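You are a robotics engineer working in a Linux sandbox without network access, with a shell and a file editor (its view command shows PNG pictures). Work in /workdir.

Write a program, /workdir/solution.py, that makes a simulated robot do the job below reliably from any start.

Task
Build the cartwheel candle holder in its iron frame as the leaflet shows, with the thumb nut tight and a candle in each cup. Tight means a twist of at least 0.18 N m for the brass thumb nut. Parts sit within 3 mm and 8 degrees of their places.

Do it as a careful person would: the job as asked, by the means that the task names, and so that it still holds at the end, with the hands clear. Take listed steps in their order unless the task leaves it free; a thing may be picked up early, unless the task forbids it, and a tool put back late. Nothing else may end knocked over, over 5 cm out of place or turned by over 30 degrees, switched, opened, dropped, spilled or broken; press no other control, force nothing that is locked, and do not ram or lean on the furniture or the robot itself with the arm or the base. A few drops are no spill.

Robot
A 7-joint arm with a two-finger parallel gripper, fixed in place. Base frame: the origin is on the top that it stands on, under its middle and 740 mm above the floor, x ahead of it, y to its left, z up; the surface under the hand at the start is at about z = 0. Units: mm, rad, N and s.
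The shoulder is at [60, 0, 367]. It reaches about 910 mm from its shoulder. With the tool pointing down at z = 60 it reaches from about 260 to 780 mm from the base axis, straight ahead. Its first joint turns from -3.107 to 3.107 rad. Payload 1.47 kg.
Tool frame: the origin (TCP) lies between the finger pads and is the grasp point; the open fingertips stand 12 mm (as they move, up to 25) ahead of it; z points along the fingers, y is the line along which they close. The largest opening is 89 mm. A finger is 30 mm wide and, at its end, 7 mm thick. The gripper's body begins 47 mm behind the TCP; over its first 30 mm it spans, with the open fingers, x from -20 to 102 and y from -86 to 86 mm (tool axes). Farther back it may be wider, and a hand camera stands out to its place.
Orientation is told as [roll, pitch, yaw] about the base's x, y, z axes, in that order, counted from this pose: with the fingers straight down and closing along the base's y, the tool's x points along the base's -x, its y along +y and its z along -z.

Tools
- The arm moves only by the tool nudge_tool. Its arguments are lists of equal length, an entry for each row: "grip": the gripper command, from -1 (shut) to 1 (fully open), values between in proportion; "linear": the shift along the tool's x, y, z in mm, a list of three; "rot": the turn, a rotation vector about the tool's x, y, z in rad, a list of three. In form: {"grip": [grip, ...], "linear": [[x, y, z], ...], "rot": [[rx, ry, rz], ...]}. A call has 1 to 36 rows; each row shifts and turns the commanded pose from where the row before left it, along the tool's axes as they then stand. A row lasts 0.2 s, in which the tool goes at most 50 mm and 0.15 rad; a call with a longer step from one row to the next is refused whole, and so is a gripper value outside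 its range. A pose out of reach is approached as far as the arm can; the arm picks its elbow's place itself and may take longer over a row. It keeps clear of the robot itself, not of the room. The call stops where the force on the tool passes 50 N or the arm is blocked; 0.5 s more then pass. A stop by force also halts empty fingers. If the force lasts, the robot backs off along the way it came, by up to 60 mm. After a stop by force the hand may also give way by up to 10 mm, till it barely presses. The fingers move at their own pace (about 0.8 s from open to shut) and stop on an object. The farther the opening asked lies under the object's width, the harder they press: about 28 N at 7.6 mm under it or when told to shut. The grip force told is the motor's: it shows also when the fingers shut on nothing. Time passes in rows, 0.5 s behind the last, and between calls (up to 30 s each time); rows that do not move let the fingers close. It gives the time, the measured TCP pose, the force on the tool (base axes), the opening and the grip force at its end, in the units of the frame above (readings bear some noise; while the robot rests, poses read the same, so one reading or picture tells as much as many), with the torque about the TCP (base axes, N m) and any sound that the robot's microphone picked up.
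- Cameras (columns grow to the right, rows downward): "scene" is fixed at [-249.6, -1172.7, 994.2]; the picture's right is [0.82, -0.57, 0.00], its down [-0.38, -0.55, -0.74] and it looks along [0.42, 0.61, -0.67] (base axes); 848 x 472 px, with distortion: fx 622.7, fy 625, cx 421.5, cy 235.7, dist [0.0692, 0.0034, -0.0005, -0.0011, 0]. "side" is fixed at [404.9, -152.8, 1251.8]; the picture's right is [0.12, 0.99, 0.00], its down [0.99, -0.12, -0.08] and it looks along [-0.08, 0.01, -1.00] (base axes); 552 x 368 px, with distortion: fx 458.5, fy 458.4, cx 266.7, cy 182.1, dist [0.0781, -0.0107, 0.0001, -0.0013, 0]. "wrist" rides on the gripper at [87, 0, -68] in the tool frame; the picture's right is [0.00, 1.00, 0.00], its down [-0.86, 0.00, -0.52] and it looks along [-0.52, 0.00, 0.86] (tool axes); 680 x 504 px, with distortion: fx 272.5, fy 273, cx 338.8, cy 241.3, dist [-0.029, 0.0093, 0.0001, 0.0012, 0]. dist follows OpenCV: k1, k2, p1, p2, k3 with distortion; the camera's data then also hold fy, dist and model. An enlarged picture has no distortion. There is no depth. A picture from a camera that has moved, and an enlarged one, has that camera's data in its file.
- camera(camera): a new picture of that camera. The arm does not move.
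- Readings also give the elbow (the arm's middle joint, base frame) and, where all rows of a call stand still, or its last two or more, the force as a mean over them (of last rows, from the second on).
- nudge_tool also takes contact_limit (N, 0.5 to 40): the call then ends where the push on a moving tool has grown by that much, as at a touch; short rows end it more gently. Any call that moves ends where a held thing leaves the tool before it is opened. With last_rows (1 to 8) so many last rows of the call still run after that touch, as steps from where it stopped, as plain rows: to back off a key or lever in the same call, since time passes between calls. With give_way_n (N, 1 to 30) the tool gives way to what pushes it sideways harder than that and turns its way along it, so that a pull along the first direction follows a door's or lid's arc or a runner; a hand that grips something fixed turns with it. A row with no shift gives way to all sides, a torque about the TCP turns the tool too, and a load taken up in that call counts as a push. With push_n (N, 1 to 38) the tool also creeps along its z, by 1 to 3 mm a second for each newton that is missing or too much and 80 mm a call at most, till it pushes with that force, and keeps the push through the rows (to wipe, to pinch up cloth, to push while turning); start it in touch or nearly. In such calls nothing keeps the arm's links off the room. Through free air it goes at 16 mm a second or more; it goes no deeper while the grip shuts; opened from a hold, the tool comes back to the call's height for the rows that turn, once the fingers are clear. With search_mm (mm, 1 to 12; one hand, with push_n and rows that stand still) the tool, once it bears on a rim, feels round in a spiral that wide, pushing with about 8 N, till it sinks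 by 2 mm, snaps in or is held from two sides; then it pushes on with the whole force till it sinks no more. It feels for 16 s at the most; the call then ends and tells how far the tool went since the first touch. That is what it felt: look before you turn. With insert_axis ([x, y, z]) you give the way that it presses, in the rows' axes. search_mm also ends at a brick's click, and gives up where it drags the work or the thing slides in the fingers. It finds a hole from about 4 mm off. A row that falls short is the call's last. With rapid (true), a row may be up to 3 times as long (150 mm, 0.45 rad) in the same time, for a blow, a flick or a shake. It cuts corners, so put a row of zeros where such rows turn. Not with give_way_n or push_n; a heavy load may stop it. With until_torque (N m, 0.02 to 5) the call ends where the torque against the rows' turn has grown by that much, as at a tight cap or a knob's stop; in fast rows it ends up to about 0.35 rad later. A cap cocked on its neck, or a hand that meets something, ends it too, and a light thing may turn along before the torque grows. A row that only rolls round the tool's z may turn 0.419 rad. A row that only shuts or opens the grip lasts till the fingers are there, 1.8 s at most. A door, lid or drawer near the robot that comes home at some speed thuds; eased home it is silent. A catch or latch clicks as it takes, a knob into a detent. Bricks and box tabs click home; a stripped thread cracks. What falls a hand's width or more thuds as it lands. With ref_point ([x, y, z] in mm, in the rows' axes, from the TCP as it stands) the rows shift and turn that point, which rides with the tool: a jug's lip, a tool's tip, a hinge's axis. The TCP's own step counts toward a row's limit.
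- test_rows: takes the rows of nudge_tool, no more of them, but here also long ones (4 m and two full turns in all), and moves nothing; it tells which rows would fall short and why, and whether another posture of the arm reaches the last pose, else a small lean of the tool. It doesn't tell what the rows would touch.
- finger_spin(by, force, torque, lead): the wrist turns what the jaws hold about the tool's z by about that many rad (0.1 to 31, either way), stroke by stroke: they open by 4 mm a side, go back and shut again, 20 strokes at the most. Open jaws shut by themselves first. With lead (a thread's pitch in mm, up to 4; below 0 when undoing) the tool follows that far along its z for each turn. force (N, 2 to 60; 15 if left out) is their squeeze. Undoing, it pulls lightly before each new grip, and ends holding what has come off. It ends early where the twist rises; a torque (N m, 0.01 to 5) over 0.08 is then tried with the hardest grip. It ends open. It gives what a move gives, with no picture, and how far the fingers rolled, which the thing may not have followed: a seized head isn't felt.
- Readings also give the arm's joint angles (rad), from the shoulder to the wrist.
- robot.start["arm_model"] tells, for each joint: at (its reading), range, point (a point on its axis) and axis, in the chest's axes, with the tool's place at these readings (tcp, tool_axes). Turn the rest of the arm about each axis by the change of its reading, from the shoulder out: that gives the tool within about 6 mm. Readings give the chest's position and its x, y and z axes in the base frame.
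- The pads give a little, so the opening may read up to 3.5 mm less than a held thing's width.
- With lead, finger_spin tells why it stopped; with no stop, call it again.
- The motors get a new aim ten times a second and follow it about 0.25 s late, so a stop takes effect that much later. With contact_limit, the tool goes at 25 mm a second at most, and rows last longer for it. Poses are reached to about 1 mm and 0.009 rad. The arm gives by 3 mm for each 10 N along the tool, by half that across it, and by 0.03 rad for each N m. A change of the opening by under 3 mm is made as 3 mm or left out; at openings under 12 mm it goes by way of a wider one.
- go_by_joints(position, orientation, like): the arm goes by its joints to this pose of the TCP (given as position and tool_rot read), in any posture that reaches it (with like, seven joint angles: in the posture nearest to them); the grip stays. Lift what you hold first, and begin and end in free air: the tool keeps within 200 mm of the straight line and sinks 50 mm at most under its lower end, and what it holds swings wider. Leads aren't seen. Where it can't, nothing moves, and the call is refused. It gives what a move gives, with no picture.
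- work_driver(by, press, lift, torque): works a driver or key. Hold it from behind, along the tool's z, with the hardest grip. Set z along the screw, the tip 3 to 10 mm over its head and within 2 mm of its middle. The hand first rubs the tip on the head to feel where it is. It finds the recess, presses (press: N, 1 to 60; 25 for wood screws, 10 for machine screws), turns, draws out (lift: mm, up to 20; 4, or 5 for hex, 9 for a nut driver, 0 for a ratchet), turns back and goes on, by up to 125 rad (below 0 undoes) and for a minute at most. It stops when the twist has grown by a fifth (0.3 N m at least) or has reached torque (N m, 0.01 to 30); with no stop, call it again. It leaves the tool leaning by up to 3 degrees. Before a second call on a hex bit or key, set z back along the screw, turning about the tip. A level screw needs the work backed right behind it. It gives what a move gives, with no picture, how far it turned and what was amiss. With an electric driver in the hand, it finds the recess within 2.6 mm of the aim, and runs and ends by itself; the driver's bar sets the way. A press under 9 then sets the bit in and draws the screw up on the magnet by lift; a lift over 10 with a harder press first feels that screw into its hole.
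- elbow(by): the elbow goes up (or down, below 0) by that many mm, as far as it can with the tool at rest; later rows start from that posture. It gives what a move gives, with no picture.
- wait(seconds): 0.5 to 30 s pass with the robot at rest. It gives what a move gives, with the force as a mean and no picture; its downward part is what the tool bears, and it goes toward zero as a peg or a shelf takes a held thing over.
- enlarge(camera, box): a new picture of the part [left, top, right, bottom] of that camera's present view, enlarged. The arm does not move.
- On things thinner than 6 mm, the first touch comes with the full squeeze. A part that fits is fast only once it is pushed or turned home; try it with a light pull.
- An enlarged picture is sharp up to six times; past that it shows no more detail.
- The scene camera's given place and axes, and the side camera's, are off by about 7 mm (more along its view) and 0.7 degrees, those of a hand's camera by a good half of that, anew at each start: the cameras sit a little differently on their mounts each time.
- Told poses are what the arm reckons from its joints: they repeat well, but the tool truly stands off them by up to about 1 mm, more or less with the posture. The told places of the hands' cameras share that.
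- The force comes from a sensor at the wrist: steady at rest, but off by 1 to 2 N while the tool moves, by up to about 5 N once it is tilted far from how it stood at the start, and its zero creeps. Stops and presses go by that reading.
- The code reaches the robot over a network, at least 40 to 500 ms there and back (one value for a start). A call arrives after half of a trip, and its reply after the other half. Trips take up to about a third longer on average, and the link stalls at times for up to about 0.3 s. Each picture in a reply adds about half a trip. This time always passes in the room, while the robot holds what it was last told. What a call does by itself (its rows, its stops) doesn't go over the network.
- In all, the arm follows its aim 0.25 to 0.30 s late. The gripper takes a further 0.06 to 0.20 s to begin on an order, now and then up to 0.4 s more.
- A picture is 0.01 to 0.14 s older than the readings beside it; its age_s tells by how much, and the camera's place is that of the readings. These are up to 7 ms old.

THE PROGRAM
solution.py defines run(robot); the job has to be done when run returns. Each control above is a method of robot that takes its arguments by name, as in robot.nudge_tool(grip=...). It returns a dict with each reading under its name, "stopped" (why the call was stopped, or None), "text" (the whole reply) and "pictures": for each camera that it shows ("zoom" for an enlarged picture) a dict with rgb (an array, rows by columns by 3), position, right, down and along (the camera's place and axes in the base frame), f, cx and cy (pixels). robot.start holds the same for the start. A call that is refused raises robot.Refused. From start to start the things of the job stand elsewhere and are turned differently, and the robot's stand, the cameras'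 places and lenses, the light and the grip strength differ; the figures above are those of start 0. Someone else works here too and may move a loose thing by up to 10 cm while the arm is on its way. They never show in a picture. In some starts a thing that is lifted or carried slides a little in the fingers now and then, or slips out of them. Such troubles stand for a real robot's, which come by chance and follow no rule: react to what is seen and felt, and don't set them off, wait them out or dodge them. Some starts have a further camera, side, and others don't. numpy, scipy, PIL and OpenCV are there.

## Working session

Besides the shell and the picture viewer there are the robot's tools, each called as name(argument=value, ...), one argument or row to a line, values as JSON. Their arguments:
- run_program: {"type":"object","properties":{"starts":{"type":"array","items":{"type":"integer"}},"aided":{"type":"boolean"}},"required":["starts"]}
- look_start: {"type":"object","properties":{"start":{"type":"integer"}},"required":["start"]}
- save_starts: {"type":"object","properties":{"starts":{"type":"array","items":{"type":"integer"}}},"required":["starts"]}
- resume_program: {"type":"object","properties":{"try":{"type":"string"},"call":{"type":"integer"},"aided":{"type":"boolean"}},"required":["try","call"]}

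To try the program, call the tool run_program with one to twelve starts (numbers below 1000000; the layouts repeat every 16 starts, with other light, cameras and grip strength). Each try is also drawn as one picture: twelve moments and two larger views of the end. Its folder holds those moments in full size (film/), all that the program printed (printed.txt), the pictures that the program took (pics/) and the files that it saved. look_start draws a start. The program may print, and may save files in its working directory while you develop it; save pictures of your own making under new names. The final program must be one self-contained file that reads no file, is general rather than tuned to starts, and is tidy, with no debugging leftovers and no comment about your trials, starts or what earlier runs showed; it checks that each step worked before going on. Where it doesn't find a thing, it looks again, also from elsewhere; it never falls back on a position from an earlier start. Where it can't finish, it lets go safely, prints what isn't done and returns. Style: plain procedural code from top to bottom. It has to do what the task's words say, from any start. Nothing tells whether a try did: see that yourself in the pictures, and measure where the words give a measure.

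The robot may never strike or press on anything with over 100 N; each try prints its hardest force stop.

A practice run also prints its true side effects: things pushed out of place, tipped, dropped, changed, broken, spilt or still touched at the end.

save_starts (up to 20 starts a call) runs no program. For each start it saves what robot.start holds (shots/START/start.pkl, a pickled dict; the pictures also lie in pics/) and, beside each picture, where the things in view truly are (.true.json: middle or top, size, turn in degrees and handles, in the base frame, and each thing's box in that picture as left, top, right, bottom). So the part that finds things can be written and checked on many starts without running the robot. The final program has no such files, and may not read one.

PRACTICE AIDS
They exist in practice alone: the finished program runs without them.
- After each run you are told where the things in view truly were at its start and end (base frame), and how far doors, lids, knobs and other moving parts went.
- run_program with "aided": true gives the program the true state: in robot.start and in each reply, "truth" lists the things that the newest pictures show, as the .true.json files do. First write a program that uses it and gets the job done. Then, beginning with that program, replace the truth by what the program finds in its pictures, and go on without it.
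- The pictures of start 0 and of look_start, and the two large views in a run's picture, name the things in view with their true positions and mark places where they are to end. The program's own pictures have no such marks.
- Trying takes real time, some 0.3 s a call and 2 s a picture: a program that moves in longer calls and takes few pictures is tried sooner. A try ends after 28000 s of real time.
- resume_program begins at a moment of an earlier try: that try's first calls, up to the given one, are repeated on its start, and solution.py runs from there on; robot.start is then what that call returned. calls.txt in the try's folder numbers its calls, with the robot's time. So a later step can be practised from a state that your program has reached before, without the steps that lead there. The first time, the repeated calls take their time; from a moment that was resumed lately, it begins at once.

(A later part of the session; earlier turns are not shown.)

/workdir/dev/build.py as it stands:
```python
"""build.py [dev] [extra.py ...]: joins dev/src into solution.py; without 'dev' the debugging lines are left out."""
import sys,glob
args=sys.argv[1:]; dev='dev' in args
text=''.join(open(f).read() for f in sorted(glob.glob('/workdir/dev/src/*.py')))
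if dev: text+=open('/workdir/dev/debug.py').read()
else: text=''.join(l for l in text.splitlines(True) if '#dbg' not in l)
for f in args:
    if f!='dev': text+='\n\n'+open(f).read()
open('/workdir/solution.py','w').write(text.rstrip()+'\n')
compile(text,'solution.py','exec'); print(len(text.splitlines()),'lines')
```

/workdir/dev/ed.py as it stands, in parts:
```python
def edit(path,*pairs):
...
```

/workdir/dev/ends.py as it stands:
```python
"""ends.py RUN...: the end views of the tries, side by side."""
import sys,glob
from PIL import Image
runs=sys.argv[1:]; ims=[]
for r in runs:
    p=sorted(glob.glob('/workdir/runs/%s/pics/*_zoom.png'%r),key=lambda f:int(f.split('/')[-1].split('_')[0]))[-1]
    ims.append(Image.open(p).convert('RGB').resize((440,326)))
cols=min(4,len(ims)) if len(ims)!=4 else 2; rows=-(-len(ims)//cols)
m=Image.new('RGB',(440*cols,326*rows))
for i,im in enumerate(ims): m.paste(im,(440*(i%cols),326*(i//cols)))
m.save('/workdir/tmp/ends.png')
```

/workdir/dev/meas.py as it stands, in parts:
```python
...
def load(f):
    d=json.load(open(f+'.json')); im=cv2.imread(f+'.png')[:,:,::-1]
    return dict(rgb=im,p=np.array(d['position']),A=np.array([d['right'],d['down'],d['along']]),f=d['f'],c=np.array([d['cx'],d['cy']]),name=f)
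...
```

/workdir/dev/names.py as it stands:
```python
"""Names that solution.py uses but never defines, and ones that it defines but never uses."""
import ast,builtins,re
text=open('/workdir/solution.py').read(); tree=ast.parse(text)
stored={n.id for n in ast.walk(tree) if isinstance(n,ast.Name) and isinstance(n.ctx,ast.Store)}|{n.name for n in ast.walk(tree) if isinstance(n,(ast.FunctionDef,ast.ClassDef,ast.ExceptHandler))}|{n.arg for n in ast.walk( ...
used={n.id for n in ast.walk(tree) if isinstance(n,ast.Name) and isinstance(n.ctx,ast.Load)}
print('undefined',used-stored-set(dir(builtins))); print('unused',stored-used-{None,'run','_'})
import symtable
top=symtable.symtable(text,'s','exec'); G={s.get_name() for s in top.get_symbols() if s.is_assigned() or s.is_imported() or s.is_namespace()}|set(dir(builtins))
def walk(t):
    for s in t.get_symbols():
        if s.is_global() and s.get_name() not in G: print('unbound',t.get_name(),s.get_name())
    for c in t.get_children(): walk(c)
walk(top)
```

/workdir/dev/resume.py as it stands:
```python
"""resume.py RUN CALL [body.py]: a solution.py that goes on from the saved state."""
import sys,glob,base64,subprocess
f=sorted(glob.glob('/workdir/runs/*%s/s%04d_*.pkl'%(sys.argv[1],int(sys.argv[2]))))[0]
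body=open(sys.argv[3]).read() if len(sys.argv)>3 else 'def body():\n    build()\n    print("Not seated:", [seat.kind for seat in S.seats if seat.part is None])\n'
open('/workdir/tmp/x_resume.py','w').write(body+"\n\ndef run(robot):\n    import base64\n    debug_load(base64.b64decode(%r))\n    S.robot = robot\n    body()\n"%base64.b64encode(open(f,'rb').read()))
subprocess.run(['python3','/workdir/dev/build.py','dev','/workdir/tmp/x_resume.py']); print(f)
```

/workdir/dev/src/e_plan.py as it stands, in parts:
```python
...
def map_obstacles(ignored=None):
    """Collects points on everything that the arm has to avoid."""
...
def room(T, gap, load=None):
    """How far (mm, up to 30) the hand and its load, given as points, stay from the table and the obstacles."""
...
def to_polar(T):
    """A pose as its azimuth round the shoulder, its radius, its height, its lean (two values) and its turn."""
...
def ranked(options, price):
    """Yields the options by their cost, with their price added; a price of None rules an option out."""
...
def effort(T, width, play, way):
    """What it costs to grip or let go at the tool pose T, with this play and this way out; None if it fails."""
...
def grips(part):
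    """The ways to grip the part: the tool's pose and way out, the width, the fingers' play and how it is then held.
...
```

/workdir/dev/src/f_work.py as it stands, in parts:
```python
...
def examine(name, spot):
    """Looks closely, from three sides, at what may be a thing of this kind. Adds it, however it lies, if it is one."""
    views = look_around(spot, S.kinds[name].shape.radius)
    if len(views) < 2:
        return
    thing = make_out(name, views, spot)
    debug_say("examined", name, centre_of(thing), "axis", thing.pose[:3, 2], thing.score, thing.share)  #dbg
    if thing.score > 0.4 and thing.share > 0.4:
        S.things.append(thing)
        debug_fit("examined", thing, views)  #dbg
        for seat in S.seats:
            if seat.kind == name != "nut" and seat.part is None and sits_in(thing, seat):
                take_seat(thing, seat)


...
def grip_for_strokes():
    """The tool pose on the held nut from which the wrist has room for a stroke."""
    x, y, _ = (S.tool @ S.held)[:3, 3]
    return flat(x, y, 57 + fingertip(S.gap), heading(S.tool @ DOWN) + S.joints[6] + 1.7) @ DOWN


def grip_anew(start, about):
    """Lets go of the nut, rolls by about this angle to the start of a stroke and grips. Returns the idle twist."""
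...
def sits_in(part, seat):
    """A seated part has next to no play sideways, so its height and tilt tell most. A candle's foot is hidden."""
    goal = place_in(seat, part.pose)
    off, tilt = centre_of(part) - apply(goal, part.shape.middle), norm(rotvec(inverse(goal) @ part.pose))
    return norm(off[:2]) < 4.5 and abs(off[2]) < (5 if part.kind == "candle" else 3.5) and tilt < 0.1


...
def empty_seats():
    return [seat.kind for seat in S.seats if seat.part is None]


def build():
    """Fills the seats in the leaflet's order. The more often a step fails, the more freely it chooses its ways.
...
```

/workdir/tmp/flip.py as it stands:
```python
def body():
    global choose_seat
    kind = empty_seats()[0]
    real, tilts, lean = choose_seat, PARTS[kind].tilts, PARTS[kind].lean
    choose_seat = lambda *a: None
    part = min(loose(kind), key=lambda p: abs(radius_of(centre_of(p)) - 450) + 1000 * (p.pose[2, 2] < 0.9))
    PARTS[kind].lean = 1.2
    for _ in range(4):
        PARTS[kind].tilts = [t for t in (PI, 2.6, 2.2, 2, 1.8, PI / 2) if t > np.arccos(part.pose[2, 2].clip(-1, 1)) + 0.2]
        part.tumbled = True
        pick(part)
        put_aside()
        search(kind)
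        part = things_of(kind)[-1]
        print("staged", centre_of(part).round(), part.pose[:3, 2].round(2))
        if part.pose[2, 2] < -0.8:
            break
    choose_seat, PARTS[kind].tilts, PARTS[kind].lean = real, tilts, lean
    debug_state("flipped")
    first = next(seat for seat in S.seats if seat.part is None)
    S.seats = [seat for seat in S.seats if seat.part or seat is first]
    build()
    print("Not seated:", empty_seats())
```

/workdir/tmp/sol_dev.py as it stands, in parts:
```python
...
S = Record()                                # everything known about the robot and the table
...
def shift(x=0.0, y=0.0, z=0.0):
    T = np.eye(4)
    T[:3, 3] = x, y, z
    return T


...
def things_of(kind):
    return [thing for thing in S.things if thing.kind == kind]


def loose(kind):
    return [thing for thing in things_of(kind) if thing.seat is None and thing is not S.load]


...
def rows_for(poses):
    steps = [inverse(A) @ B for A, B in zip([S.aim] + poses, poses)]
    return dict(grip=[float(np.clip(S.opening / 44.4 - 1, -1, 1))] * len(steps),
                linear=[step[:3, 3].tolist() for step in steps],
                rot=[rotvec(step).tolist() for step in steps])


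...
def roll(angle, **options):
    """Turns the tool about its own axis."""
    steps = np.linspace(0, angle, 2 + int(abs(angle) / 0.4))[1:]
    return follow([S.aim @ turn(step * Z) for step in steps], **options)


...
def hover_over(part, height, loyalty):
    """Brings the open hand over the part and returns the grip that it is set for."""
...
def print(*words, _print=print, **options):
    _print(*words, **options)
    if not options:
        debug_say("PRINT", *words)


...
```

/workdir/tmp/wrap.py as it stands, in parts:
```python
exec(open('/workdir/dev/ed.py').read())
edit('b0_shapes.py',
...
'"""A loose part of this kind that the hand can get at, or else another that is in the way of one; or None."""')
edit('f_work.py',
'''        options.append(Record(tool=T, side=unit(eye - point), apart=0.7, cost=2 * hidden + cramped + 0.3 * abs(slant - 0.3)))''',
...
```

View /workdir/tmp/ends.png

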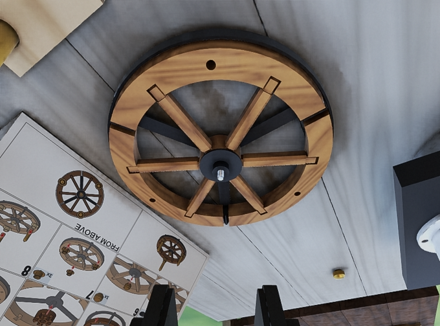

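resume_program(
  try="048_start71",
  call=254,
)

```text
start 71: the program ran to its end; ended at 1462 s after 244 calls; force stops 0; side effects: none; picture: runs/051_start71/film.png
truly, at the start (base frame, mm): iron wheel frame middle [329.0, -210.0, 32.0], turned 4.0 degrees; curved rim piece middle [300.0, 14.0, 13.0], turned 90.0 degrees; brass candle cup middle [316.0, -455.0, 17.0], turned 82.0 degrees; beeswax candle middle [430.0, -435.0, 56.0], turned -90.0 degrees; curved rim piece middle [325.0, 106.0, 13.0], turned 97.0 degrees; brass candle cup middle [504.0, -438.0, 18.0], turned 5.0 degrees; beeswax candle middle [430.0, -515.0, 56.0], turned -90.0 degrees; curved rim piece middle [537.0, 307.0, 13.0], turned -13.0 degrees; brass candle cup middle [457.0, -664.0, 18.0], turned 149.0 degrees; beeswax candle middle [430.0, -595.0, 56.0], turned -90.0 degrees; slotted wheel hub middle [216.0, 413.0, 13.0], turned -6.0 degrees; wheel spoke middle [129.0, -541.0, 8.0], turned 78.0 degrees; wheel spoke middle [81.0, -241.0, 8.0], turned 136.0 degrees; wheel spoke middle [235.0, -447.0, 8.0], turned 122.0 degrees; wheel spoke middle [221.0, -566.0, 8.0], turned 4.0 degrees; wheel spoke middle [166.0, -740.0, 8.0], turned 51.0 degrees
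truly, at the end (base frame, mm): iron wheel frame middle [328.0, -209.0, 32.0], turned 4.0 degrees; curved rim piece middle [272.0, -127.0, 26.0], turned 124.0 degrees; brass candle cup middle [316.0, -455.0, 17.0], turned 82.0 degrees; beeswax candle middle [430.0, -435.0, 56.0], turned -90.0 degrees; curved rim piece middle [428.0, -202.0, 26.0], turned 4.0 degrees; brass candle cup middle [504.0, -438.0, 18.0], turned 5.0 degrees; beeswax candle middle [430.0, -515.0, 56.0], turned -90.0 degrees; curved rim piece middle [285.0, -299.0, 26.0], turned -116.0 degrees; brass candle cup middle [457.0, -664.0, 18.0], turned 149.0 degrees; beeswax candle middle [430.0, -595.0, 56.0], turned -90.0 degrees; slotted wheel hub middle [329.0, -210.0, 26.0], turned -55.0 degrees; wheel spoke middle [323.0, -140.0, 32.0], turned 94.0 degrees; wheel spoke middle [271.0, -249.0, 32.0], turned -146.0 degrees; wheel spoke middle [334.0, -280.0, 32.0], turned 94.0 degrees; wheel spoke middle [265.0, -179.0, 32.0], turned -26.0 degrees; wheel spoke middle [392.0, -240.0, 32.0], turned 154.0 degrees
staged [426. 260.  14.] [-0.88 -0.48 -0.01]
staged [436. 228.  10.] [-0.02  0.01 -1.  ]
Trying again, because the nut did not come up with the hand.
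Trying again, because the fingers did not close well on the nut.
The nut took a twist of 0.25 N m.
Not seated: []
```

```bash
cd /workdir && python3 dev/resume.py 048_start71 87 tmp/flip.py
```

```text
2087 lines
/workdir/runs/048_start71/s0087_hub.pkl
```

resume_program(
  try="048_start71",
  call=87,
)

```text
start 71: the program ran to its end; ended at 597 s after 105 calls; force stops 0; side effects: none; picture: runs/052_start71/film.png
truly, at the start (base frame, mm): iron wheel frame middle [329.0, -210.0, 32.0], turned 4.0 degrees; curved rim piece middle [300.0, 14.0, 13.0], turned 90.0 degrees; brass candle cup middle [316.0, -455.0, 17.0], turned 82.0 degrees; beeswax candle middle [430.0, -435.0, 56.0], turned -90.0 degrees; curved rim piece middle [325.0, 106.0, 13.0], turned 97.0 degrees; brass candle cup middle [504.0, -438.0, 18.0], turned 5.0 degrees; beeswax candle middle [430.0, -515.0, 56.0], turned -90.0 degrees; curved rim piece middle [537.0, 307.0, 13.0], turned -13.0 degrees; brass candle cup middle [457.0, -664.0, 18.0], turned 149.0 degrees; beeswax candle middle [430.0, -595.0, 56.0], turned -90.0 degrees; slotted wheel hub middle [216.0, 413.0, 13.0], turned -6.0 degrees; wheel spoke middle [129.0, -541.0, 8.0], turned 78.0 degrees; wheel spoke middle [81.0, -241.0, 8.0], turned 136.0 degrees; wheel spoke middle [235.0, -447.0, 8.0], turned 122.0 degrees; wheel spoke middle [221.0, -566.0, 8.0], turned 4.0 degrees; wheel spoke middle [166.0, -740.0, 8.0], turned 51.0 degrees
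truly, at the end (base frame, mm): iron wheel frame middle [329.0, -210.0, 32.0], turned 4.0 degrees; curved rim piece middle [273.0, -127.0, 26.0], turned 124.0 degrees; brass candle cup middle [316.0, -455.0, 17.0], turned 82.0 degrees; beeswax candle middle [430.0, -435.0, 56.0], turned -90.0 degrees; curved rim piece middle [428.0, -202.0, 26.0], turned 4.0 degrees; brass candle cup middle [504.0, -438.0, 18.0], turned 5.0 degrees; beeswax candle middle [430.0, -515.0, 56.0], turned -90.0 degrees; curved rim piece middle [286.0, -299.0, 26.0], turned -116.0 degrees; brass candle cup middle [457.0, -664.0, 18.0], turned 149.0 degrees; beeswax candle middle [430.0, -595.0, 56.0], turned -90.0 degrees; slotted wheel hub middle [329.0, -210.0, 26.0], turned -56.0 degrees; wheel spoke middle [129.0, -541.0, 8.0], turned 78.0 degrees; wheel spoke middle [81.0, -241.0, 8.0], turned 136.0 degrees; wheel spoke middle [235.0, -447.0, 8.0], turned 122.0 degrees; wheel spoke middle [221.0, -566.0, 8.0], turned 4.0 degrees; wheel spoke middle [166.0, -740.0, 8.0], turned 51.0 degrees
staged [208. 420.  28.] [1.   0.   0.01]
staged [226. 417.  13.] [ 0.   -0.01 -1.  ]
Not seated: []
```

```bash
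cd /workdir && grep -v " try " runs/052_start71/log.txt | grep "aside\|PRINT\|examined hub \[.*axis\|seated" | cut -c1-150; python3 dev/ends.py 052_start71
```

```text
 291.1 c96 p29 cpu49 aside hub [208.08 419.9   40.03] axis [ 0.91  0.   -0.42] slant 1.2
 336.4 c114 p34 cpu59 examined hub [208.12 419.69  27.5 ] axis [1.   0.   0.01] 0.79 0.66
 336.4 c114 p34 cpu59 PRINT staged [208. 420.  28.] [1.   0.   0.01]
 371.3 c122 p36 cpu75 aside hub [225.7  416.55  36.18] axis [-0.45  0.26 -0.86] slant 1.0
 414.8 c137 p41 cpu82 examined hub [226.44 416.97  13.11] axis [ 0.   -0.01 -1.  ] 0.74 0.62
 414.8 c137 p41 cpu82 PRINT staged [226. 417.  13.] [ 0.   -0.01 -1.  ]
 462.2 c145 p43 cpu108 aside hub [226.4  431.16  27.29] axis [-0.5  -0.87  0.  ] slant 0.63
 504.9 c163 p48 cpu118 examined hub [217.55 420.61  27.54] axis [-0.51 -0.86 -0.  ] 0.82 0.64
 573.4 c184 p54 cpu128 seated? 0.77 0.88 [ 0.17 -0.47  0.66] 0.01
 573.4 c184 p54 cpu128    fit seated hub [ 328.62 -209.88   26.66] yaw -2.54 score 0.5 p 54
 596.4 c193 p57 cpu130 seated? 0.86 0.77 [ 0.32 -0.7  -0.08] 0.0
 596.4 c193 p57 cpu130    fit seated hub [ 328.86 -210.36   25.92] yaw -2.54 score 0.5 p 57
 596.4 c193 p57 cpu131 seated? 0.94 0.8 [ 0.46  0.48 -0.09] 0.0
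 596.4 c193 p57 cpu131    fit seated rim [ 285.4  -299.46   25.91] yaw -2.02 score 0.92 p 57
 596.4 c193 p57 cpu131 seated? 0.94 0.79 [ 0.22 -0.18 -0.12] 0.01
 596.4 c193 p57 cpu131    fit seated rim [ 272.37 -126.94   25.88] yaw 2.16 score 0.9 p 57
 596.4 c193 p57 cpu131 seated? 0.95 0.77 [-0.31 -0.14 -0.13] 0.0
 596.4 c193 p57 cpu131    fit seated rim [ 428.23 -202.41   25.87] yaw 0.07 score 0.9 p 57
 596.4 c193 p57 cpu131 PRINT Not seated: []
```

View /workdir/tmp/ends.png

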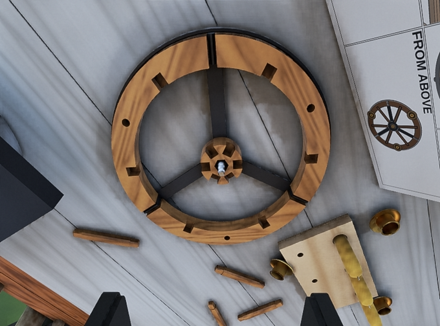

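```bash
cd /workdir && python3 - <<'EOF'
exec(open('/workdir/dev/ed.py').read())
edit('f_work.py','''seat.part is None and sits_in(thing, seat):''','''seat.part is None and seat.support.part and sits_in(thing, seat):''')
EOF
cat > tmp/loose_nut.py <<'EOF'
def body():
    global tighten_nut
    real, count = tighten_nut, [0]

    def tighten_nut():
        count[0] += 1
        if count[0] > 2:
            return real()
        if count[0] == 2:
            start = grip_for_strokes()
            for _ in range(4):
                grip_anew(start, -2)
                roll(3.4, until_torque=0.17)
        return 0.0
    first = next(seat for seat in S.seats if seat.part is None)
    S.seats = [seat for seat in S.seats if seat.part or seat is first]
    build()
    print("Not seated:", empty_seats())
EOF
python3 dev/resume.py 048_start71 254 tmp/loose_nut.py
```

```text
2082 lines
/workdir/runs/048_start71/s0254_nut.pkl
```

resume_program(
  try="048_start71",
  call=254,
)

```text
start 71: the program ran to its end; ended at 903 s after 146 calls; force stops 0; side effects: none; picture: runs/053_start71/film.png
truly, at the start (base frame, mm): iron wheel frame middle [329.0, -210.0, 32.0], turned 4.0 degrees; curved rim piece middle [300.0, 14.0, 13.0], turned 90.0 degrees; brass candle cup middle [316.0, -455.0, 17.0], turned 82.0 degrees; beeswax candle middle [430.0, -435.0, 56.0], turned -90.0 degrees; curved rim piece middle [325.0, 106.0, 13.0], turned 97.0 degrees; brass candle cup middle [504.0, -438.0, 18.0], turned 5.0 degrees; beeswax candle middle [430.0, -515.0, 56.0], turned -90.0 degrees; curved rim piece middle [537.0, 307.0, 13.0], turned -13.0 degrees; brass candle cup middle [457.0, -664.0, 18.0], turned 149.0 degrees; beeswax candle middle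 [430.0, -595.0, 56.0], turned -90.0 degrees; slotted wheel hub middle [216.0, 413.0, 13.0], turned -6.0 degrees; wheel spoke middle [129.0, -541.0, 8.0], turned 78.0 degrees; wheel spoke middle [81.0, -241.0, 8.0], turned 136.0 degrees; wheel spoke middle [235.0, -447.0, 8.0], turned 122.0 degrees; wheel spoke middle [221.0, -566.0, 8.0], turned 4.0 degrees; wheel spoke middle [166.0, -740.0, 8.0], turned 51.0 degrees
truly, at the end (base frame, mm): iron wheel frame middle [320.0, -205.0, 32.0], turned 4.0 degrees; curved rim piece middle [264.0, -122.0, 26.0], turned 124.0 degrees; brass candle cup middle [316.0, -455.0, 17.0], turned 82.0 degrees; beeswax candle middle [430.0, -435.0, 56.0], turned -90.0 degrees; curved rim piece middle [419.0, -198.0, 26.0], turned 4.0 degrees; brass candle cup middle [504.0, -438.0, 18.0], turned 5.0 degrees; beeswax candle middle [430.0, -515.0, 56.0], turned -90.0 degrees; curved rim piece middle [277.0, -295.0, 26.0], turned -116.0 degrees; brass candle cup middle [457.0, -664.0, 18.0], turned 149.0 degrees; beeswax candle middle [430.0, -595.0, 56.0], turned -90.0 degrees; slotted wheel hub middle [320.0, -205.0, 26.0], turned -55.0 degrees; wheel spoke middle [315.0, -135.0, 32.0], turned 94.0 degrees; wheel spoke middle [262.0, -245.0, 32.0], turned -146.0 degrees; wheel spoke middle [325.0, -275.0, 32.0], turned 94.0 degrees; wheel spoke middle [257.0, -174.0, 32.0], turned -26.0 degrees; wheel spoke middle [383.0, -236.0, 32.0], turned 154.0 degrees
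The nut took a twist of 0.00 N m.
Trying again, because the nut does not sit right.
The nut took a twist of 0.00 N m.
Trying again, because the nut does not sit right.
The nut took a twist of 0.29 N m.
Not seated: []
```

```bash
cd /workdir && grep -v " try " runs/053_start71/log.txt | grep "frame\|PRINT\|examined nut \[.*axis\|gap .*off\|twist\|near" | cut -c1-150
```

```text
 609.0 c259 p77 cpu5    fit near nut [264.22 274.86  11.  ] yaw 0.0 score 0.91 p 77
 614.3 c262 p77 cpu5 gap 27.5 off [ 0.38 -0.46  0.48] share 0.87
 626.7 c267 p79 cpu6 frame 0.85 [-0.29  0.01  0.06] [1.36 0.7  1.99]
 661.5 c288 p80 cpu7 frame 0.78 [-0.57  0.34  0.12] [ 2.24  0.81 -2.79]
 661.5 c288 p80 cpu7 PRINT The nut took a twist of 0.00 N m.
 661.5 c288 p80 cpu7 PRINT Trying again, because the nut does not sit right.
 688.1 c299 p85 cpu20 examined nut [ 328.08 -209.25   70.3 ] axis [ 0.01 -0.01  1.  ] 0.84 0.76
 708.6 c303 p87 cpu25    fit near nut [ 327.67 -209.55   70.3 ] yaw 2.79 score 0.84 p 87
 714.1 c306 p87 cpu25 gap 27.5 off [0.31 0.33 0.28] share 0.81
 753.1 c331 p88 cpu26 frame 0.7 [-5.03  2.63 -0.05] [ 2.23 -0.37  0.71]
 753.1 c331 p88 cpu26 PRINT The nut took a twist of 0.00 N m.
 753.1 c331 p88 cpu26 PRINT Trying again, because the nut does not sit right.
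 785.6 c345 p93 cpu41 examined nut [ 323.14 -207.4    67.77] axis [ 0.01 -0.01  1.  ] 0.81 0.71
 808.7 c349 p95 cpu45    fit near nut [ 323.01 -207.01   67.77] yaw 2.65 score 0.85 p 95
 813.8 c352 p95 cpu45 gap 27.5 off [ 0.08  0.4  -0.49] share 0.81
 880.6 c389 p95 cpu45 twist 0.17 [ 0.16 -0.49 -0.26] [ 0.2 -1.1  0.6]
 881.5 c390 p95 cpu45 twist 0.23 [ 0.06 -0.49 -0.26] [ 0.3 -0.6  0.6]
 882.5 c391 p95 cpu45 twist 0.29 [ 0.06 -0.39 -0.36] [-0.2 -0.4  1.1]
 886.0 c395 p96 cpu46 frame 0.69 [-3.52  2.16  0.45] [ 1.39 -0.3   1.66]
 886.0 c395 p96 cpu46 PRINT The nut took a twist of 0.29 N m.
 902.6 c401 p99 cpu48 frame 0.87 [0.12 0.12 0.22] [ 0.74 -1.49  1.77]
 902.6 c401 p99 cpu48 PRINT Not seated: []
```

```bash
cd /workdir && cp -r dev/src dev/src_053 && python3 dev/build.py && python3 dev/names.py; awk 'length>120' solution.py; grep -n -i "debug\|dbg\|open(\|pickle\|truth\|start [0-9]\|layout\|trial" solution.py; python3 -m pyflakes solution.py 2>/dev/null; grep -n "#" solution.py | grep -v "# -----" | cut -c1-150; md5sum solution.py; cp solution.py dev/final_a.py
```

```text
1916 lines
undefined set()
unused set()
13:DOWN = np.diag([-1.0, 1.0, -1.0, 1.0])      # fingers straight down, closing along the base's y
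15:S = Record()                                # everything known about the robot and the table
163:SHEET = turn(PI / 6 * Y) @ turn(-PI / 2 * Z) @ turn(PI / 2 * X)       # the leaflet's page leans back by 30 degrees
316:    S.arm.limits[3, 0] = 0.68               # the elbow is never quite straight
697:            288: ([-170, -110, -50, 50, 110, 170], [])}         # mm up the page: the dark and the blank spots across it
1079:# For each kind of part: its width between the fingers, how low on it they may reach and how far they may lean,
1080:# how deep it sits in its seat, the tilts at which it may be put down, and the belts (height, width) by which it
1081:# can be turned over.
1089:RIM_HOLDS = 0, -0.14, 0.14, -0.28, 0.28, -PI / 6, PI / 6       # angles at which no finger's edge falls into a notch
1090:TIGHT = 0.18                                # N m that the nut has to take
1091:HOVER = 7                                   # mm between a part and its seat before it goes in
1569:        move(shift(z=5) @ S.aim, 2)         # takes most of its weight
2581775ecc3237e1d3fda01c118830a4  solution.py
```

run_program(
  starts=[80,81,82,83],
)

```text
start 80: the program ran to its end; ended at 1020 s after 475 calls; force stops 0; side effects: none; picture: runs/054_start80/film.png
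truly, at the start (base frame, mm): iron wheel frame middle [327.0, -168.0, 32.0], turned -5.0 degrees; curved rim piece middle [345.0, 56.0, 13.0], turned 91.0 degrees; brass candle cup middle [560.0, -526.0, 18.0], turned 137.0 degrees; beeswax candle middle [430.0, -385.0, 56.0], turned -90.0 degrees; curved rim piece middle [300.0, 132.0, 13.0], turned 90.0 degrees; brass candle cup middle [287.0, -672.0, 18.0], turned -83.0 degrees; beeswax candle middle [430.0, -465.0, 56.0], turned -90.0 degrees; curved rim piece middle [301.0, 239.0, 13.0], turned 98.0 degrees; brass candle cup middle [507.0, -435.0, 18.0], turned -172.0 degrees; beeswax candle middle [430.0, -545.0, 56.0], turned -90.0 degrees; slotted wheel hub middle [316.0, 417.0, 13.0], turned -12.0 degrees; wheel spoke middle [230.0, -355.0, 8.0], turned 0.0 degrees; wheel spoke middle [216.0, -412.0, 8.0], turned 163.0 degrees; wheel spoke middle [456.0, -648.0, 8.0], turned 76.0 degrees; wheel spoke middle [263.0, -497.0, 8.0], turned -26.0 degrees; wheel spoke middle [76.0, -484.0, 8.0], turned -142.0 degrees
truly, at the end (base frame, mm): iron wheel frame middle [326.0, -166.0, 32.0], turned -5.0 degrees; curved rim piece middle [269.0, -249.0, 26.0], turned -125.0 degrees; brass candle cup middle [254.0, -271.0, 45.0], turned 132.0 degrees; beeswax candle middle [272.0, -53.0, 94.0], turned -19.0 degrees; curved rim piece middle [283.0, -77.0, 26.0], turned 115.0 degrees; brass candle cup middle [452.0, -176.0, 45.0], turned -28.0 degrees; beeswax candle middle [453.0, -176.0, 94.0], turned -66.0 degrees; curved rim piece middle [425.0, -174.0, 26.0], turned -4.0 degrees; brass candle cup middle [272.0, -53.0, 45.0], turned -146.0 degrees; beeswax candle middle [254.0, -272.0, 94.0], turned -80.0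 degrees; slotted wheel hub middle [326.0, -167.0, 26.0], turned -65.0 degrees; wheel spoke middle [320.0, -237.0, 32.0], turned -95.0 degrees; wheel spoke middle [390.0, -136.0, 32.0], turned -154.0 degrees; wheel spoke middle [384.0, -207.0, 32.0], turned 146.0 degrees; wheel spoke middle [331.0, -97.0, 32.0], turned -95.0 degrees; wheel spoke middle [268.0, -127.0, 32.0], turned -34.0 degrees
The nut took a twist of 0.29 N m.
The candle holder is built, with the nut tight and a candle in each cup.

start 81: the program ran to its end; ended at 1151 s after 511 calls; force stops 0; side effects: none; picture: runs/054_start81/film.png
truly, at the start (base frame, mm): iron wheel frame middle [274.0, -201.0, 32.0], turned -1.0 degrees; curved rim piece middle [299.0, 5.0, 13.0], turned 92.0 degrees; brass candle cup middle [20.0, -236.0, 18.0], turned -173.0 degrees; beeswax candle middle [380.0, -435.0, 56.0], turned -90.0 degrees; curved rim piece middle [250.0, 81.0, 13.0], turned 90.0 degrees; brass candle cup middle [452.0, -458.0, 18.0], turned 150.0 degrees; beeswax candle middle [380.0, -515.0, 56.0], turned -90.0 degrees; curved rim piece middle [243.0, 194.0, 13.0], turned 104.0 degrees; brass candle cup middle [227.0, -661.0, 18.0], turned 50.0 degrees; beeswax candle middle [380.0, -595.0, 56.0], turned -90.0 degrees; slotted wheel hub middle [465.0, 229.0, 13.0], turned -34.0 degrees; wheel spoke middle [-11.0, -332.0, 8.0], turned 168.0 degrees; wheel spoke middle [375.0, -378.0, 8.0], turned 7.0 degrees; wheel spoke middle [367.0, -732.0, 8.0], turned 101.0 degrees; wheel spoke middle [141.0, -442.0, 8.0], turned 3.0 degrees; wheel spoke middle [246.0, -440.0, 8.0], turned 102.0 degrees
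truly, at the end (base frame, mm): iron wheel frame middle [272.0, -199.0, 32.0], turned -1.0 degrees; curved rim piece middle [220.0, -284.0, 26.0], turned -121.0 degrees; brass candle cup middle [212.0, -87.0, 45.0], turned -100.0 degrees; beeswax candle middle [212.0, -87.0, 94.0], turned 153.0 degrees; curved rim piece middle [224.0, -111.0, 26.0], turned 119.0 degrees; brass candle cup middle [399.0, -200.0, 45.0], turned 150.0 degrees; beeswax candle middle [399.0, -200.0, 94.0], turned -58.0 degrees; curved rim piece middle [372.0, -200.0, 26.0], turned -1.0 degrees; brass candle cup middle [207.0, -307.0, 45.0], turned 65.0 degrees; beeswax candle middle [207.0, -307.0, 94.0], turned -91.0 degrees; slotted wheel hub middle [272.0, -199.0, 26.0], turned -122.0 degrees; wheel spoke middle [212.0, -162.0, 32.0], turned 148.0 degrees; wheel spoke middle [334.0, -165.0, 32.0], turned -150.0 degrees; wheel spoke middle [333.0, -235.0, 32.0], turned 150.0 degrees; wheel spoke middle [274.0, -129.0, 32.0], turned -91.0 degrees; wheel spoke middle [210.0, -233.0, 32.0], turned -151.0 degrees
Trying again, because the arm was stopped on its way: stopped in row 31: the held thing left the tool; the commanded pose is now the measured one.
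The nut took a twist of 0.27 N m.
The candle holder is built, with the nut tight and a candle in each cup.

start 82: the program ran to its end; ended at 1101 s after 505 calls; force stops 0; side effects: none; picture: runs/054_start82/film.png
truly, at the start (base frame, mm): iron wheel frame middle [310.0, -200.0, 32.0], turned 0.0 degrees; curved rim piece middle [300.0, 14.0, 13.0], turned 90.0 degrees; brass candle cup middle [305.0, -392.0, 18.0], turned 148.0 degrees; beeswax candle middle [430.0, -435.0, 56.0], turned -90.0 degrees; curved rim piece middle [300.0, 82.0, 13.0], turned 90.0 degrees; brass candle cup middle [537.0, -491.0, 18.0], turned -142.0 degrees; beeswax candle middle [430.0, -515.0, 56.0], turned -90.0 degrees; curved rim piece middle [300.0, 150.0, 13.0], turned 90.0 degrees; brass candle cup middle [316.0, -577.0, 17.0], turned 96.0 degrees; beeswax candle middle [430.0, -595.0, 56.0], turned -90.0 degrees; slotted wheel hub middle [170.0, 324.0, 13.0], turned -109.0 degrees; wheel spoke middle [68.0, -261.0, 8.0], turned 12.0 degrees; wheel spoke middle [219.0, -441.0, 8.0], turned 113.0 degrees; wheel spoke middle [222.0, -706.0, 8.0], turned 80.0 degrees; wheel spoke middle [154.0, -533.0, 8.0], turned -14.0 degrees; wheel spoke middle [58.0, -554.0, 8.0], turned -78.0 degrees
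truly, at the end (base frame, mm): iron wheel frame middle [309.0, -199.0, 32.0], turned 0.0 degrees; curved rim piece middle [260.0, -112.0, 26.0], turned 120.0 degrees; brass candle cup middle [436.0, -198.0, 45.0], turned 179.0 degrees; beeswax candle middle [247.0, -89.0, 94.0], turned -59.0 degrees; curved rim piece middle [259.0, -286.0, 26.0], turned -120.0 degrees; brass candle cup middle [246.0, -309.0, 45.0], turned -157.0 degrees; beeswax candle middle [437.0, -198.0, 94.0], turned -59.0 degrees; curved rim piece middle [409.0, -198.0, 26.0], turned 1.0 degrees; brass candle cup middle [247.0, -89.0, 45.0], turned 69.0 degrees; beeswax candle middle [246.0, -310.0, 94.0], turned -90.0 degrees; slotted wheel hub middle [309.0, -199.0, 26.0], turned 121.0 degrees; wheel spoke middle [370.0, -163.0, 32.0], turned -150.0 degrees; wheel spoke middle [249.0, -234.0, 32.0], turned -150.0 degrees; wheel spoke middle [310.0, -129.0, 32.0], turned 89.0 degrees; wheel spoke middle [309.0, -270.0, 32.0], turned -90.0 degrees; wheel spoke middle [249.0, -164.0, 32.0], turned -31.0 degrees
Trying again, because the rim is no longer where it was.
The nut took a twist of 0.24 N m.
The candle holder is built, with the nut tight and a candle in each cup.

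start 83: the program ran to its end; ended at 1279 s after 587 calls; force stops 0; side effects: none; picture: runs/054_start83/film.png
truly, at the start (base frame, mm): iron wheel frame middle [318.0, -270.0, 32.0], turned 0.0 degrees; curved rim piece middle [266.0, -42.0, 13.0], turned 88.0 degrees; brass candle cup middle [621.0, -523.0, 18.0], turned -124.0 degrees; beeswax candle middle [430.0, -485.0, 56.0], turned -90.0 degrees; curved rim piece middle [300.0, 32.0, 13.0], turned 90.0 degrees; brass candle cup middle [317.0, -546.0, 17.0], turned 101.0 degrees; beeswax candle middle [430.0, -565.0, 56.0], turned -90.0 degrees; curved rim piece middle [300.0, 100.0, 13.0], turned 90.0 degrees; brass candle cup middle [612.0, -420.0, 18.0], turned 75.0 degrees; beeswax candle middle [430.0, -645.0, 56.0], turned -90.0 degrees; slotted wheel hub middle [114.0, 235.0, 13.0], turned -93.0 degrees; wheel spoke middle [95.0, -377.0, 8.0], turned 72.0 degrees; wheel spoke middle [199.0, -480.0, 8.0], turned -4.0 degrees; wheel spoke middle [134.0, -533.0, 8.0], turned -12.0 degrees; wheel spoke middle [214.0, -589.0, 8.0], turned -1.0 degrees; wheel spoke middle [198.0, -787.0, 8.0], turned -80.0 degrees
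truly, at the end (base frame, mm): iron wheel frame middle [317.0, -270.0, 32.0], turned 0.0 degrees; curved rim piece middle [268.0, -357.0, 26.0], turned -120.0 degrees; brass candle cup middle [255.0, -380.0, 45.0], turned -136.0 degrees; beeswax candle middle [445.0, -270.0, 94.0], turned -61.0 degrees; curved rim piece middle [269.0, -183.0, 26.0], turned 120.0 degrees; brass candle cup middle [444.0, -270.0, 45.0], turned 60.0 degrees; beeswax candle middle [256.0, -161.0, 94.0], turned -75.0 degrees; curved rim piece middle [417.0, -270.0, 26.0], turned 0.0 degrees; brass candle cup middle [256.0, -161.0, 45.0], turned 165.0 degrees; beeswax candle middle [254.0, -381.0, 94.0], turned -90.0 degrees; slotted wheel hub middle [317.0, -270.0, 26.0], turned -59.0 degrees; wheel spoke middle [256.0, -307.0, 32.0], turned -150.0 degrees; wheel spoke middle [378.0, -235.0, 32.0], turned 30.0 degrees; wheel spoke middle [378.0, -305.0, 32.0], turned -30.0 degrees; wheel spoke middle [318.0, -200.0, 32.0], turned -91.0 degrees; wheel spoke middle [317.0, -341.0, 32.0], turned -90.0 degrees
Trying again, because the arm did not get where it should.
Trying again, because the arm did not get where it should.
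Trying again, because the arm did not get where it should.
Trying again, because the arm did not get where it should.
Trying again, because the arm did not get where it should.
Trying again, because the arm did not get where it should.
Trying again, because the arm did not get where it should.
Trying again, because the arm did not get where it should.
Trying again, because the arm did not get where it should.
Trying again, because the arm did not get where it should.
Trying again, because the arm did not get where it should.
The nut took a twist of 0.26 N m.
The candle holder is built, with the nut tight and a candle in each cup.
```

```bash
cd /workdir && cp solution.py dev/final_a.py; head -c 600 runs/054_start83/calls.txt; echo; wc -l runs/054_start83/calls.txt; grep -n "go_by_joints" runs/054_start83/calls.txt | cut -c1-110; python3 dev/build.py dev
```

```text
1 1.6 s nudge_tool
2 4.6 s go_by_joints
3 5.4 s nudge_tool
4 12.3 s nudge_tool
5 12.4 s enlarge
6 15.7 s nudge_tool
7 15.8 s enlarge
8 19.1 s nudge_tool
9 19.1 s enlarge
10 22.4 s nudge_tool
11 22.5 s enlarge
12 25.8 s nudge_tool
13 25.9 s enlarge
14 29.2 s nudge_tool
15 29.3 s enlarge
16 32.6 s nudge_tool
17 32.6 s enlarge
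18 35.9 s nudge_tool
19 36.0 s enlarge
20 55.3 s nudge_tool
21 57.5 s nudge_tool
22 57.5 s enlarge
23 61.6 s nudge_tool
24 61.7 s enlarge
25 66.2 s nudge_tool
26 66.3 s enlarge
27 70.4 s nudge_tool
28 70.5 s enlarge
29 109.0 s nudge_tool
30 111.3 s nudge_tool
31 111.4 s enl
587 runs/054_start83/calls.txt
2:2 4.6 s go_by_joints
99:99 251.2 s go_by_joints
107:107 267.6 s go_by_joints
123:123 318.4 s go_by_joints
131:131 338.1 s go_by_joints
139:139 359.6 s go_by_joints
147:147 380.9 s go_by_joints
155:155 402.1 s go_by_joints
169:169 439.0 s go_by_joints
178:178 468.0 s go_by_joints
186:186 488.7 s go_by_joints
210:210 551.2 s go_by_joints
2055 lines
```

run_program(
  starts=[83],
)

```text
start 83: the program ran to its end; ended at 980 s after 485 calls; force stops 0; side effects: none; picture: runs/055_start83/film.png
truly, at the start (base frame, mm): iron wheel frame middle [318.0, -270.0, 32.0], turned 0.0 degrees; curved rim piece middle [266.0, -42.0, 13.0], turned 88.0 degrees; brass candle cup middle [621.0, -523.0, 18.0], turned -124.0 degrees; beeswax candle middle [430.0, -485.0, 56.0], turned -90.0 degrees; curved rim piece middle [300.0, 32.0, 13.0], turned 90.0 degrees; brass candle cup middle [317.0, -546.0, 17.0], turned 101.0 degrees; beeswax candle middle [430.0, -565.0, 56.0], turned -90.0 degrees; curved rim piece middle [300.0, 100.0, 13.0], turned 90.0 degrees; brass candle cup middle [612.0, -420.0, 18.0], turned 75.0 degrees; beeswax candle middle [430.0, -645.0, 56.0], turned -90.0 degrees; slotted wheel hub middle [114.0, 235.0, 13.0], turned -93.0 degrees; wheel spoke middle [95.0, -377.0, 8.0], turned 72.0 degrees; wheel spoke middle [199.0, -480.0, 8.0], turned -4.0 degrees; wheel spoke middle [134.0, -533.0, 8.0], turned -12.0 degrees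; wheel spoke middle [214.0, -589.0, 8.0], turned -1.0 degrees; wheel spoke middle [198.0, -787.0, 8.0], turned -80.0 degrees
truly, at the end (base frame, mm): iron wheel frame middle [317.0, -270.0, 32.0], turned 0.0 degrees; curved rim piece middle [268.0, -356.0, 26.0], turned -120.0 degrees; brass candle cup middle [255.0, -380.0, 45.0], turned -138.0 degrees; beeswax candle middle [445.0, -270.0, 94.0], turned -61.0 degrees; curved rim piece middle [269.0, -183.0, 26.0], turned 120.0 degrees; brass candle cup middle [444.0, -270.0, 45.0], turned 60.0 degrees; beeswax candle middle [256.0, -160.0, 94.0], turned -73.0 degrees; curved rim piece middle [417.0, -269.0, 26.0], turned 0.0 degrees; brass candle cup middle [256.0, -160.0, 45.0], turned 171.0 degrees; beeswax candle middle [255.0, -380.0, 94.0], turned -90.0 degrees; slotted wheel hub middle [317.0, -270.0, 26.0], turned -176.0 degrees; wheel spoke middle [257.0, -306.0, 32.0], turned -150.0 degrees; wheel spoke middle [379.0, -233.0, 32.0], turned 29.0 degrees; wheel spoke middle [379.0, -304.0, 32.0], turned -30.0 degrees; wheel spoke middle [317.0, -199.0, 32.0], turned -91.0 degrees; wheel spoke middle [318.0, -340.0, 32.0], turned -91.0 degrees
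The nut took a twist of 0.29 N m.
The candle holder is built, with the nut tight and a candle in each cup.
```

```bash
cd /workdir && sed -n 84,135p runs/054_start83/calls.txt | awk '{printf "%s:%s:%s ", $1,$2,substr($4,1,3)}'; echo; sed -n 186,235p runs/054_start83/calls.txt | awk '{printf "%s:%s:%s ", $1,$2,substr($4,1,3)}'; echo; ls runs/054_start83/film; grep -v " try " runs/055_start83/log.txt | grep -A14 "grip hub" | head -22 | cut -c1-200; ls runs/055_start83/*hub.pkl
```

```text
84:217.5:nud 85:218.7:nud 86:218.7:enl 87:229.9:nud 88:233.9:nud 89:233.9:enl 90:235.6:nud 91:236.4:nud 92:237.2:nud 93:240.5:nud 94:240.6:enl 95:242.2:nud 96:243.0:nud 97:243.8:nud 98:248.3:nud 99:251.2:go_ 100:252.0:nud 101:259.1:nud 102:259.1:enl 103:260.7:nud 104:261.5:nud 105:262.4:nud 106:266.8:nud 107:267.6:go_ 108:268.4:nud 109:277.9:nud 110:278.0:enl 111:279.8:nud 112:280.6:nud 113:281.4:nud 114:289.9:nud 115:297.8:nud 116:302.6:nud 117:302.6:enl 118:306.7:nud 119:306.8:enl 120:310.9:nud 121:311.0:enl 122:317.5:nud 123:318.4:go_ 124:319.2:nud 125:328.7:nud 126:328.7:enl 127:330.4:nud 128:331.2:nud 129:332.0:nud 130:336.5:nud 131:338.1:go_ 132:338.9:nud 133:348.2:nud 134:348.2:enl 135:350.3:nud 
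186:488.7:go_ 187:489.4:nud 188:498.3:nud 189:498.4:enl 190:502.0:nud 191:502.0:enl 192:503.0:nud 193:505.2:nud 194:506.6:nud 195:508.1:nud 196:516.7:nud 197:524.5:nud 198:527.7:nud 199:527.8:enl 200:528.0:enl 201:530.3:nud 202:537.4:nud 203:538.6:nud 204:538.7:enl 205:540.7:nud 206:541.7:nud 207:542.7:nud 208:542.7:enl 209:547.6:nud 210:551.2:go_ 211:552.0:nud 212:563.8:nud 213:563.9:enl 214:568.1:nud 215:568.2:enl 216:569.1:nud 217:571.5:nud 218:572.7:nud 219:574.3:nud 220:582.7:nud 221:584.5:nud 222:584.6:enl 223:584.7:enl 224:587.3:nud 225:591.1:nud 226:592.5:nud 227:592.5:enl 228:593.9:nud 229:594.9:nud 230:595.9:nud 231:596.0:enl 232:614.5:nud 233:614.6:enl 234:618.9:nud 235:619.0:enl 
00_0s.png
01_26s.png
02_115s.png
03_155s.png
04_230s.png
05_298s.png
06_425s.png
07_530s.png
08_743s.png
09_915s.png
10_1188s.png
11_1279s.png
 219.3 c89 p27 cpu65 grip hub [114.4  234.91  13.  ] cost 4.64 play 18 [ 0.17  0.47 -0.34]
 234.4 c91 p27 cpu65    travel 37 to [117.46 239.65 139.53] off [ 0.54 -0.35 -0.93] 0.01 q [1.24 0.04 0.   2.61 0.14 0.98 0.14] is [0.02 0.12 1.2  2.62 0.01 0.97 0.25]
 234.4 c92 p28 cpu65    fit far0 hub [114.4  234.91  13.  ] yaw -0.05 score 0.72 p 28
 234.4 c92 p28 cpu65    fit far hub [114.46 235.54  13.  ] yaw -0.05 score 0.8 p 28
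 234.4 c92 p28 cpu66 grip hub [114.46 235.54  13.  ] cost 6.32 play 18 [ 0.16  0.47 -0.34]
 238.7 c93 p28 cpu66    travel 9 to [129.16 258.45  74.02] off [ 0.14 -0.65 -0.52] 0.01 q [1.24 0.31 0.   2.53 0.16 0.8  0.1 ] is [ 0.29  0.49  0.86  2.52 -0.39  0.84  0.52]
 238.7 c94 p29 cpu66    fit near hub [114.08 235.01  13.  ] yaw -0.05 score 0.78 p 29
 243.2 c97 p29 cpu66 gap 55.2 off [ 0.38  0.14 -0.03] share 0.83
 258.2 c102 p31 cpu68 held 0.81 [ 0.57 -0.   -0.39] [-1.91 -2.35 -1.93] gap 55.2
 258.2 c102 p31 cpu68 frame 0.82 [ 0.6  -0.07 -0.2 ] [-0.26  1.76  1.29]
 258.2 c102 p31 cpu68    fit hover hub [ 317.35 -271.29   82.66] yaw -1.57 score 0.78 p 31
 260.5 c103 p31 cpu68 astray 1.52 left [-0.93 -0.86 -0.35] [ 5.09 -0.22  1.25]
 266.9 c104 p31 cpu68    stopped: stopped in row 29: the force on the tool changed by as much as was asked; the commanded po
 266.9 c104 p31 cpu68 down (0, 0) [ 0.47 -0.46  3.85] [-1.   0.6 -0.4]
 269.6 c106 p31 cpu68    stopped: stopped in row 5: the force on the tool changed by as much as was asked; the commanded pos
 269.6 c106 p31 cpu68 down [1. 0.] [ 0.17 -0.46  0.15] [-0.8  1.3  0.4]
 270.8 c107 p31 cpu68    stopped: stopped in row 3: the force on the tool changed by as much as was asked; the commanded pos
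 270.8 c107 p31 cpu68 pressed hub seat [ 0.16 -0.5   0.06] tool [ 0.44 -0.29] facing 0.78 f 0.3
 270.8 c108 p32 cpu69 held 0.58 [-0.01  0.02 -0.05] [-0.01  1.39  1.37] gap 55.2
runs/055_start83/f028_far_hub.pkl
runs/055_start83/f029_near_hub.pkl
runs/055_start83/f030_hover_hub.pkl
runs/055_start83/f031_hover_hub.pkl
runs/055_start83/f033_seated_hub.pkl
runs/055_start83/s0088_hub.pkl
```

```bash
cd /workdir && cat > tmp/why.py <<'EOF'
def body():
    part = loose("hub")[0]
    hover_over(part, 105, 0)
    map_obstacles(part)
    options = grips(part)
    seen = 0
    for o in ranked(options, lambda o: effort(o.tool, o.width, o.play, 45 * o.way)):
        seen += 1
        if seen > 40:
            break
        above = shift(*45 * o.way) @ o.tool
        poses = [shift(*105 * o.way) @ o.tool, above, o.tool]
        S.opening = o.width + o.play
        reply = S.robot.test_rows(**rows_for(poses))
        stand = cKDTree(things_of("stand")[0].shape.cloud)
        keep, S.cloud = S.cloud, things_of("stand")[0].shape.cloud
        rooms = [round(float(room(shift(z=0) @ T, S.opening)), 1) for T in poses]
        S.cloud = keep
        print(round(o.cost, 2), to_polar(o.tool)[3:].round(2), o.way.round(1), o.play, rooms, reply["text"][:330 if seen < 3 else 110].replace("\n", " ")) if seen < 3 or "short" in reply["text"][:200] else None
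EOF
python3 dev/resume.py 055_start83 88 tmp/why.py; python3 - <<'EOF'
import json,glob,numpy as np
fs=sorted(glob.glob('/workdir/runs/054_start83/pics/*_zoom.json'),key=lambda f:int(f.split('/')[-1].split('_')[0]))
for f in fs[27:46]:
    j=json.load(open(f)); print(f.split('/')[-1][:3],np.round(j['position']),np.round(j['along'],2),end='; ')
f=sorted(glob.glob('/workdir/runs/055_start83/pics/*_zoom.json'),key=lambda f:int(f.split('/')[-1].split('_')[0]))[27]; j=json.load(open(f)); print('\n055',np.round(j['position']),np.round(j['along'],2))
EOF
```

```text
2083 lines
/workdir/runs/055_start83/s0088_hub.pkl
109 [177. 331. 160.] [-0.46 -0.72 -0.51]; 114 [177. 331. 156.] [-0.47 -0.73 -0.5 ]; 124 [177. 330. 157.] [-0.47 -0.73 -0.5 ]; 133 [100. 213. 244.] [-0.03 -0.05 -1.  ]; 141 [ 297. -308.  442.] [ 0.17  0.32 -0.93]; 143 [ 459. -512.  334.] [-0.44  0.73 -0.53]; 145 [ 560. -131.  335.] [-0.73 -0.44 -0.53]; 151 [176. 330. 157.] [-0.46 -0.73 -0.51]; 160 [100. 212. 244.] [-0.03 -0.05 -1.  ]; 169 [101. 213. 244.] [-0.03 -0.05 -1.  ]; 178 [101. 212. 244.] [-0.03 -0.05 -1.  ]; 187 [177. 330. 156.] [-0.47 -0.72 -0.51]; 192 [ 409. -114.  406.] [-0.32 -0.58 -0.75]; 195 [ 410. -424.  406.] [-0.34  0.56 -0.76]; 197 [ 164. -360.  406.] [ 0.56  0.34 -0.75]; 204 [101. 212. 245.] [-0.03 -0.04 -1.  ]; 213 [107. 221. 246.] [-0.08 -0.13 -0.99]; 221 [100. 213. 244.] [-0.03 -0.05 -1.  ]; 223 [107. 222. 174.] [ 0.02  0.03 -1.  ]; 
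055 [178. 330. 156.] [-0.47 -0.73 -0.5 ]
```

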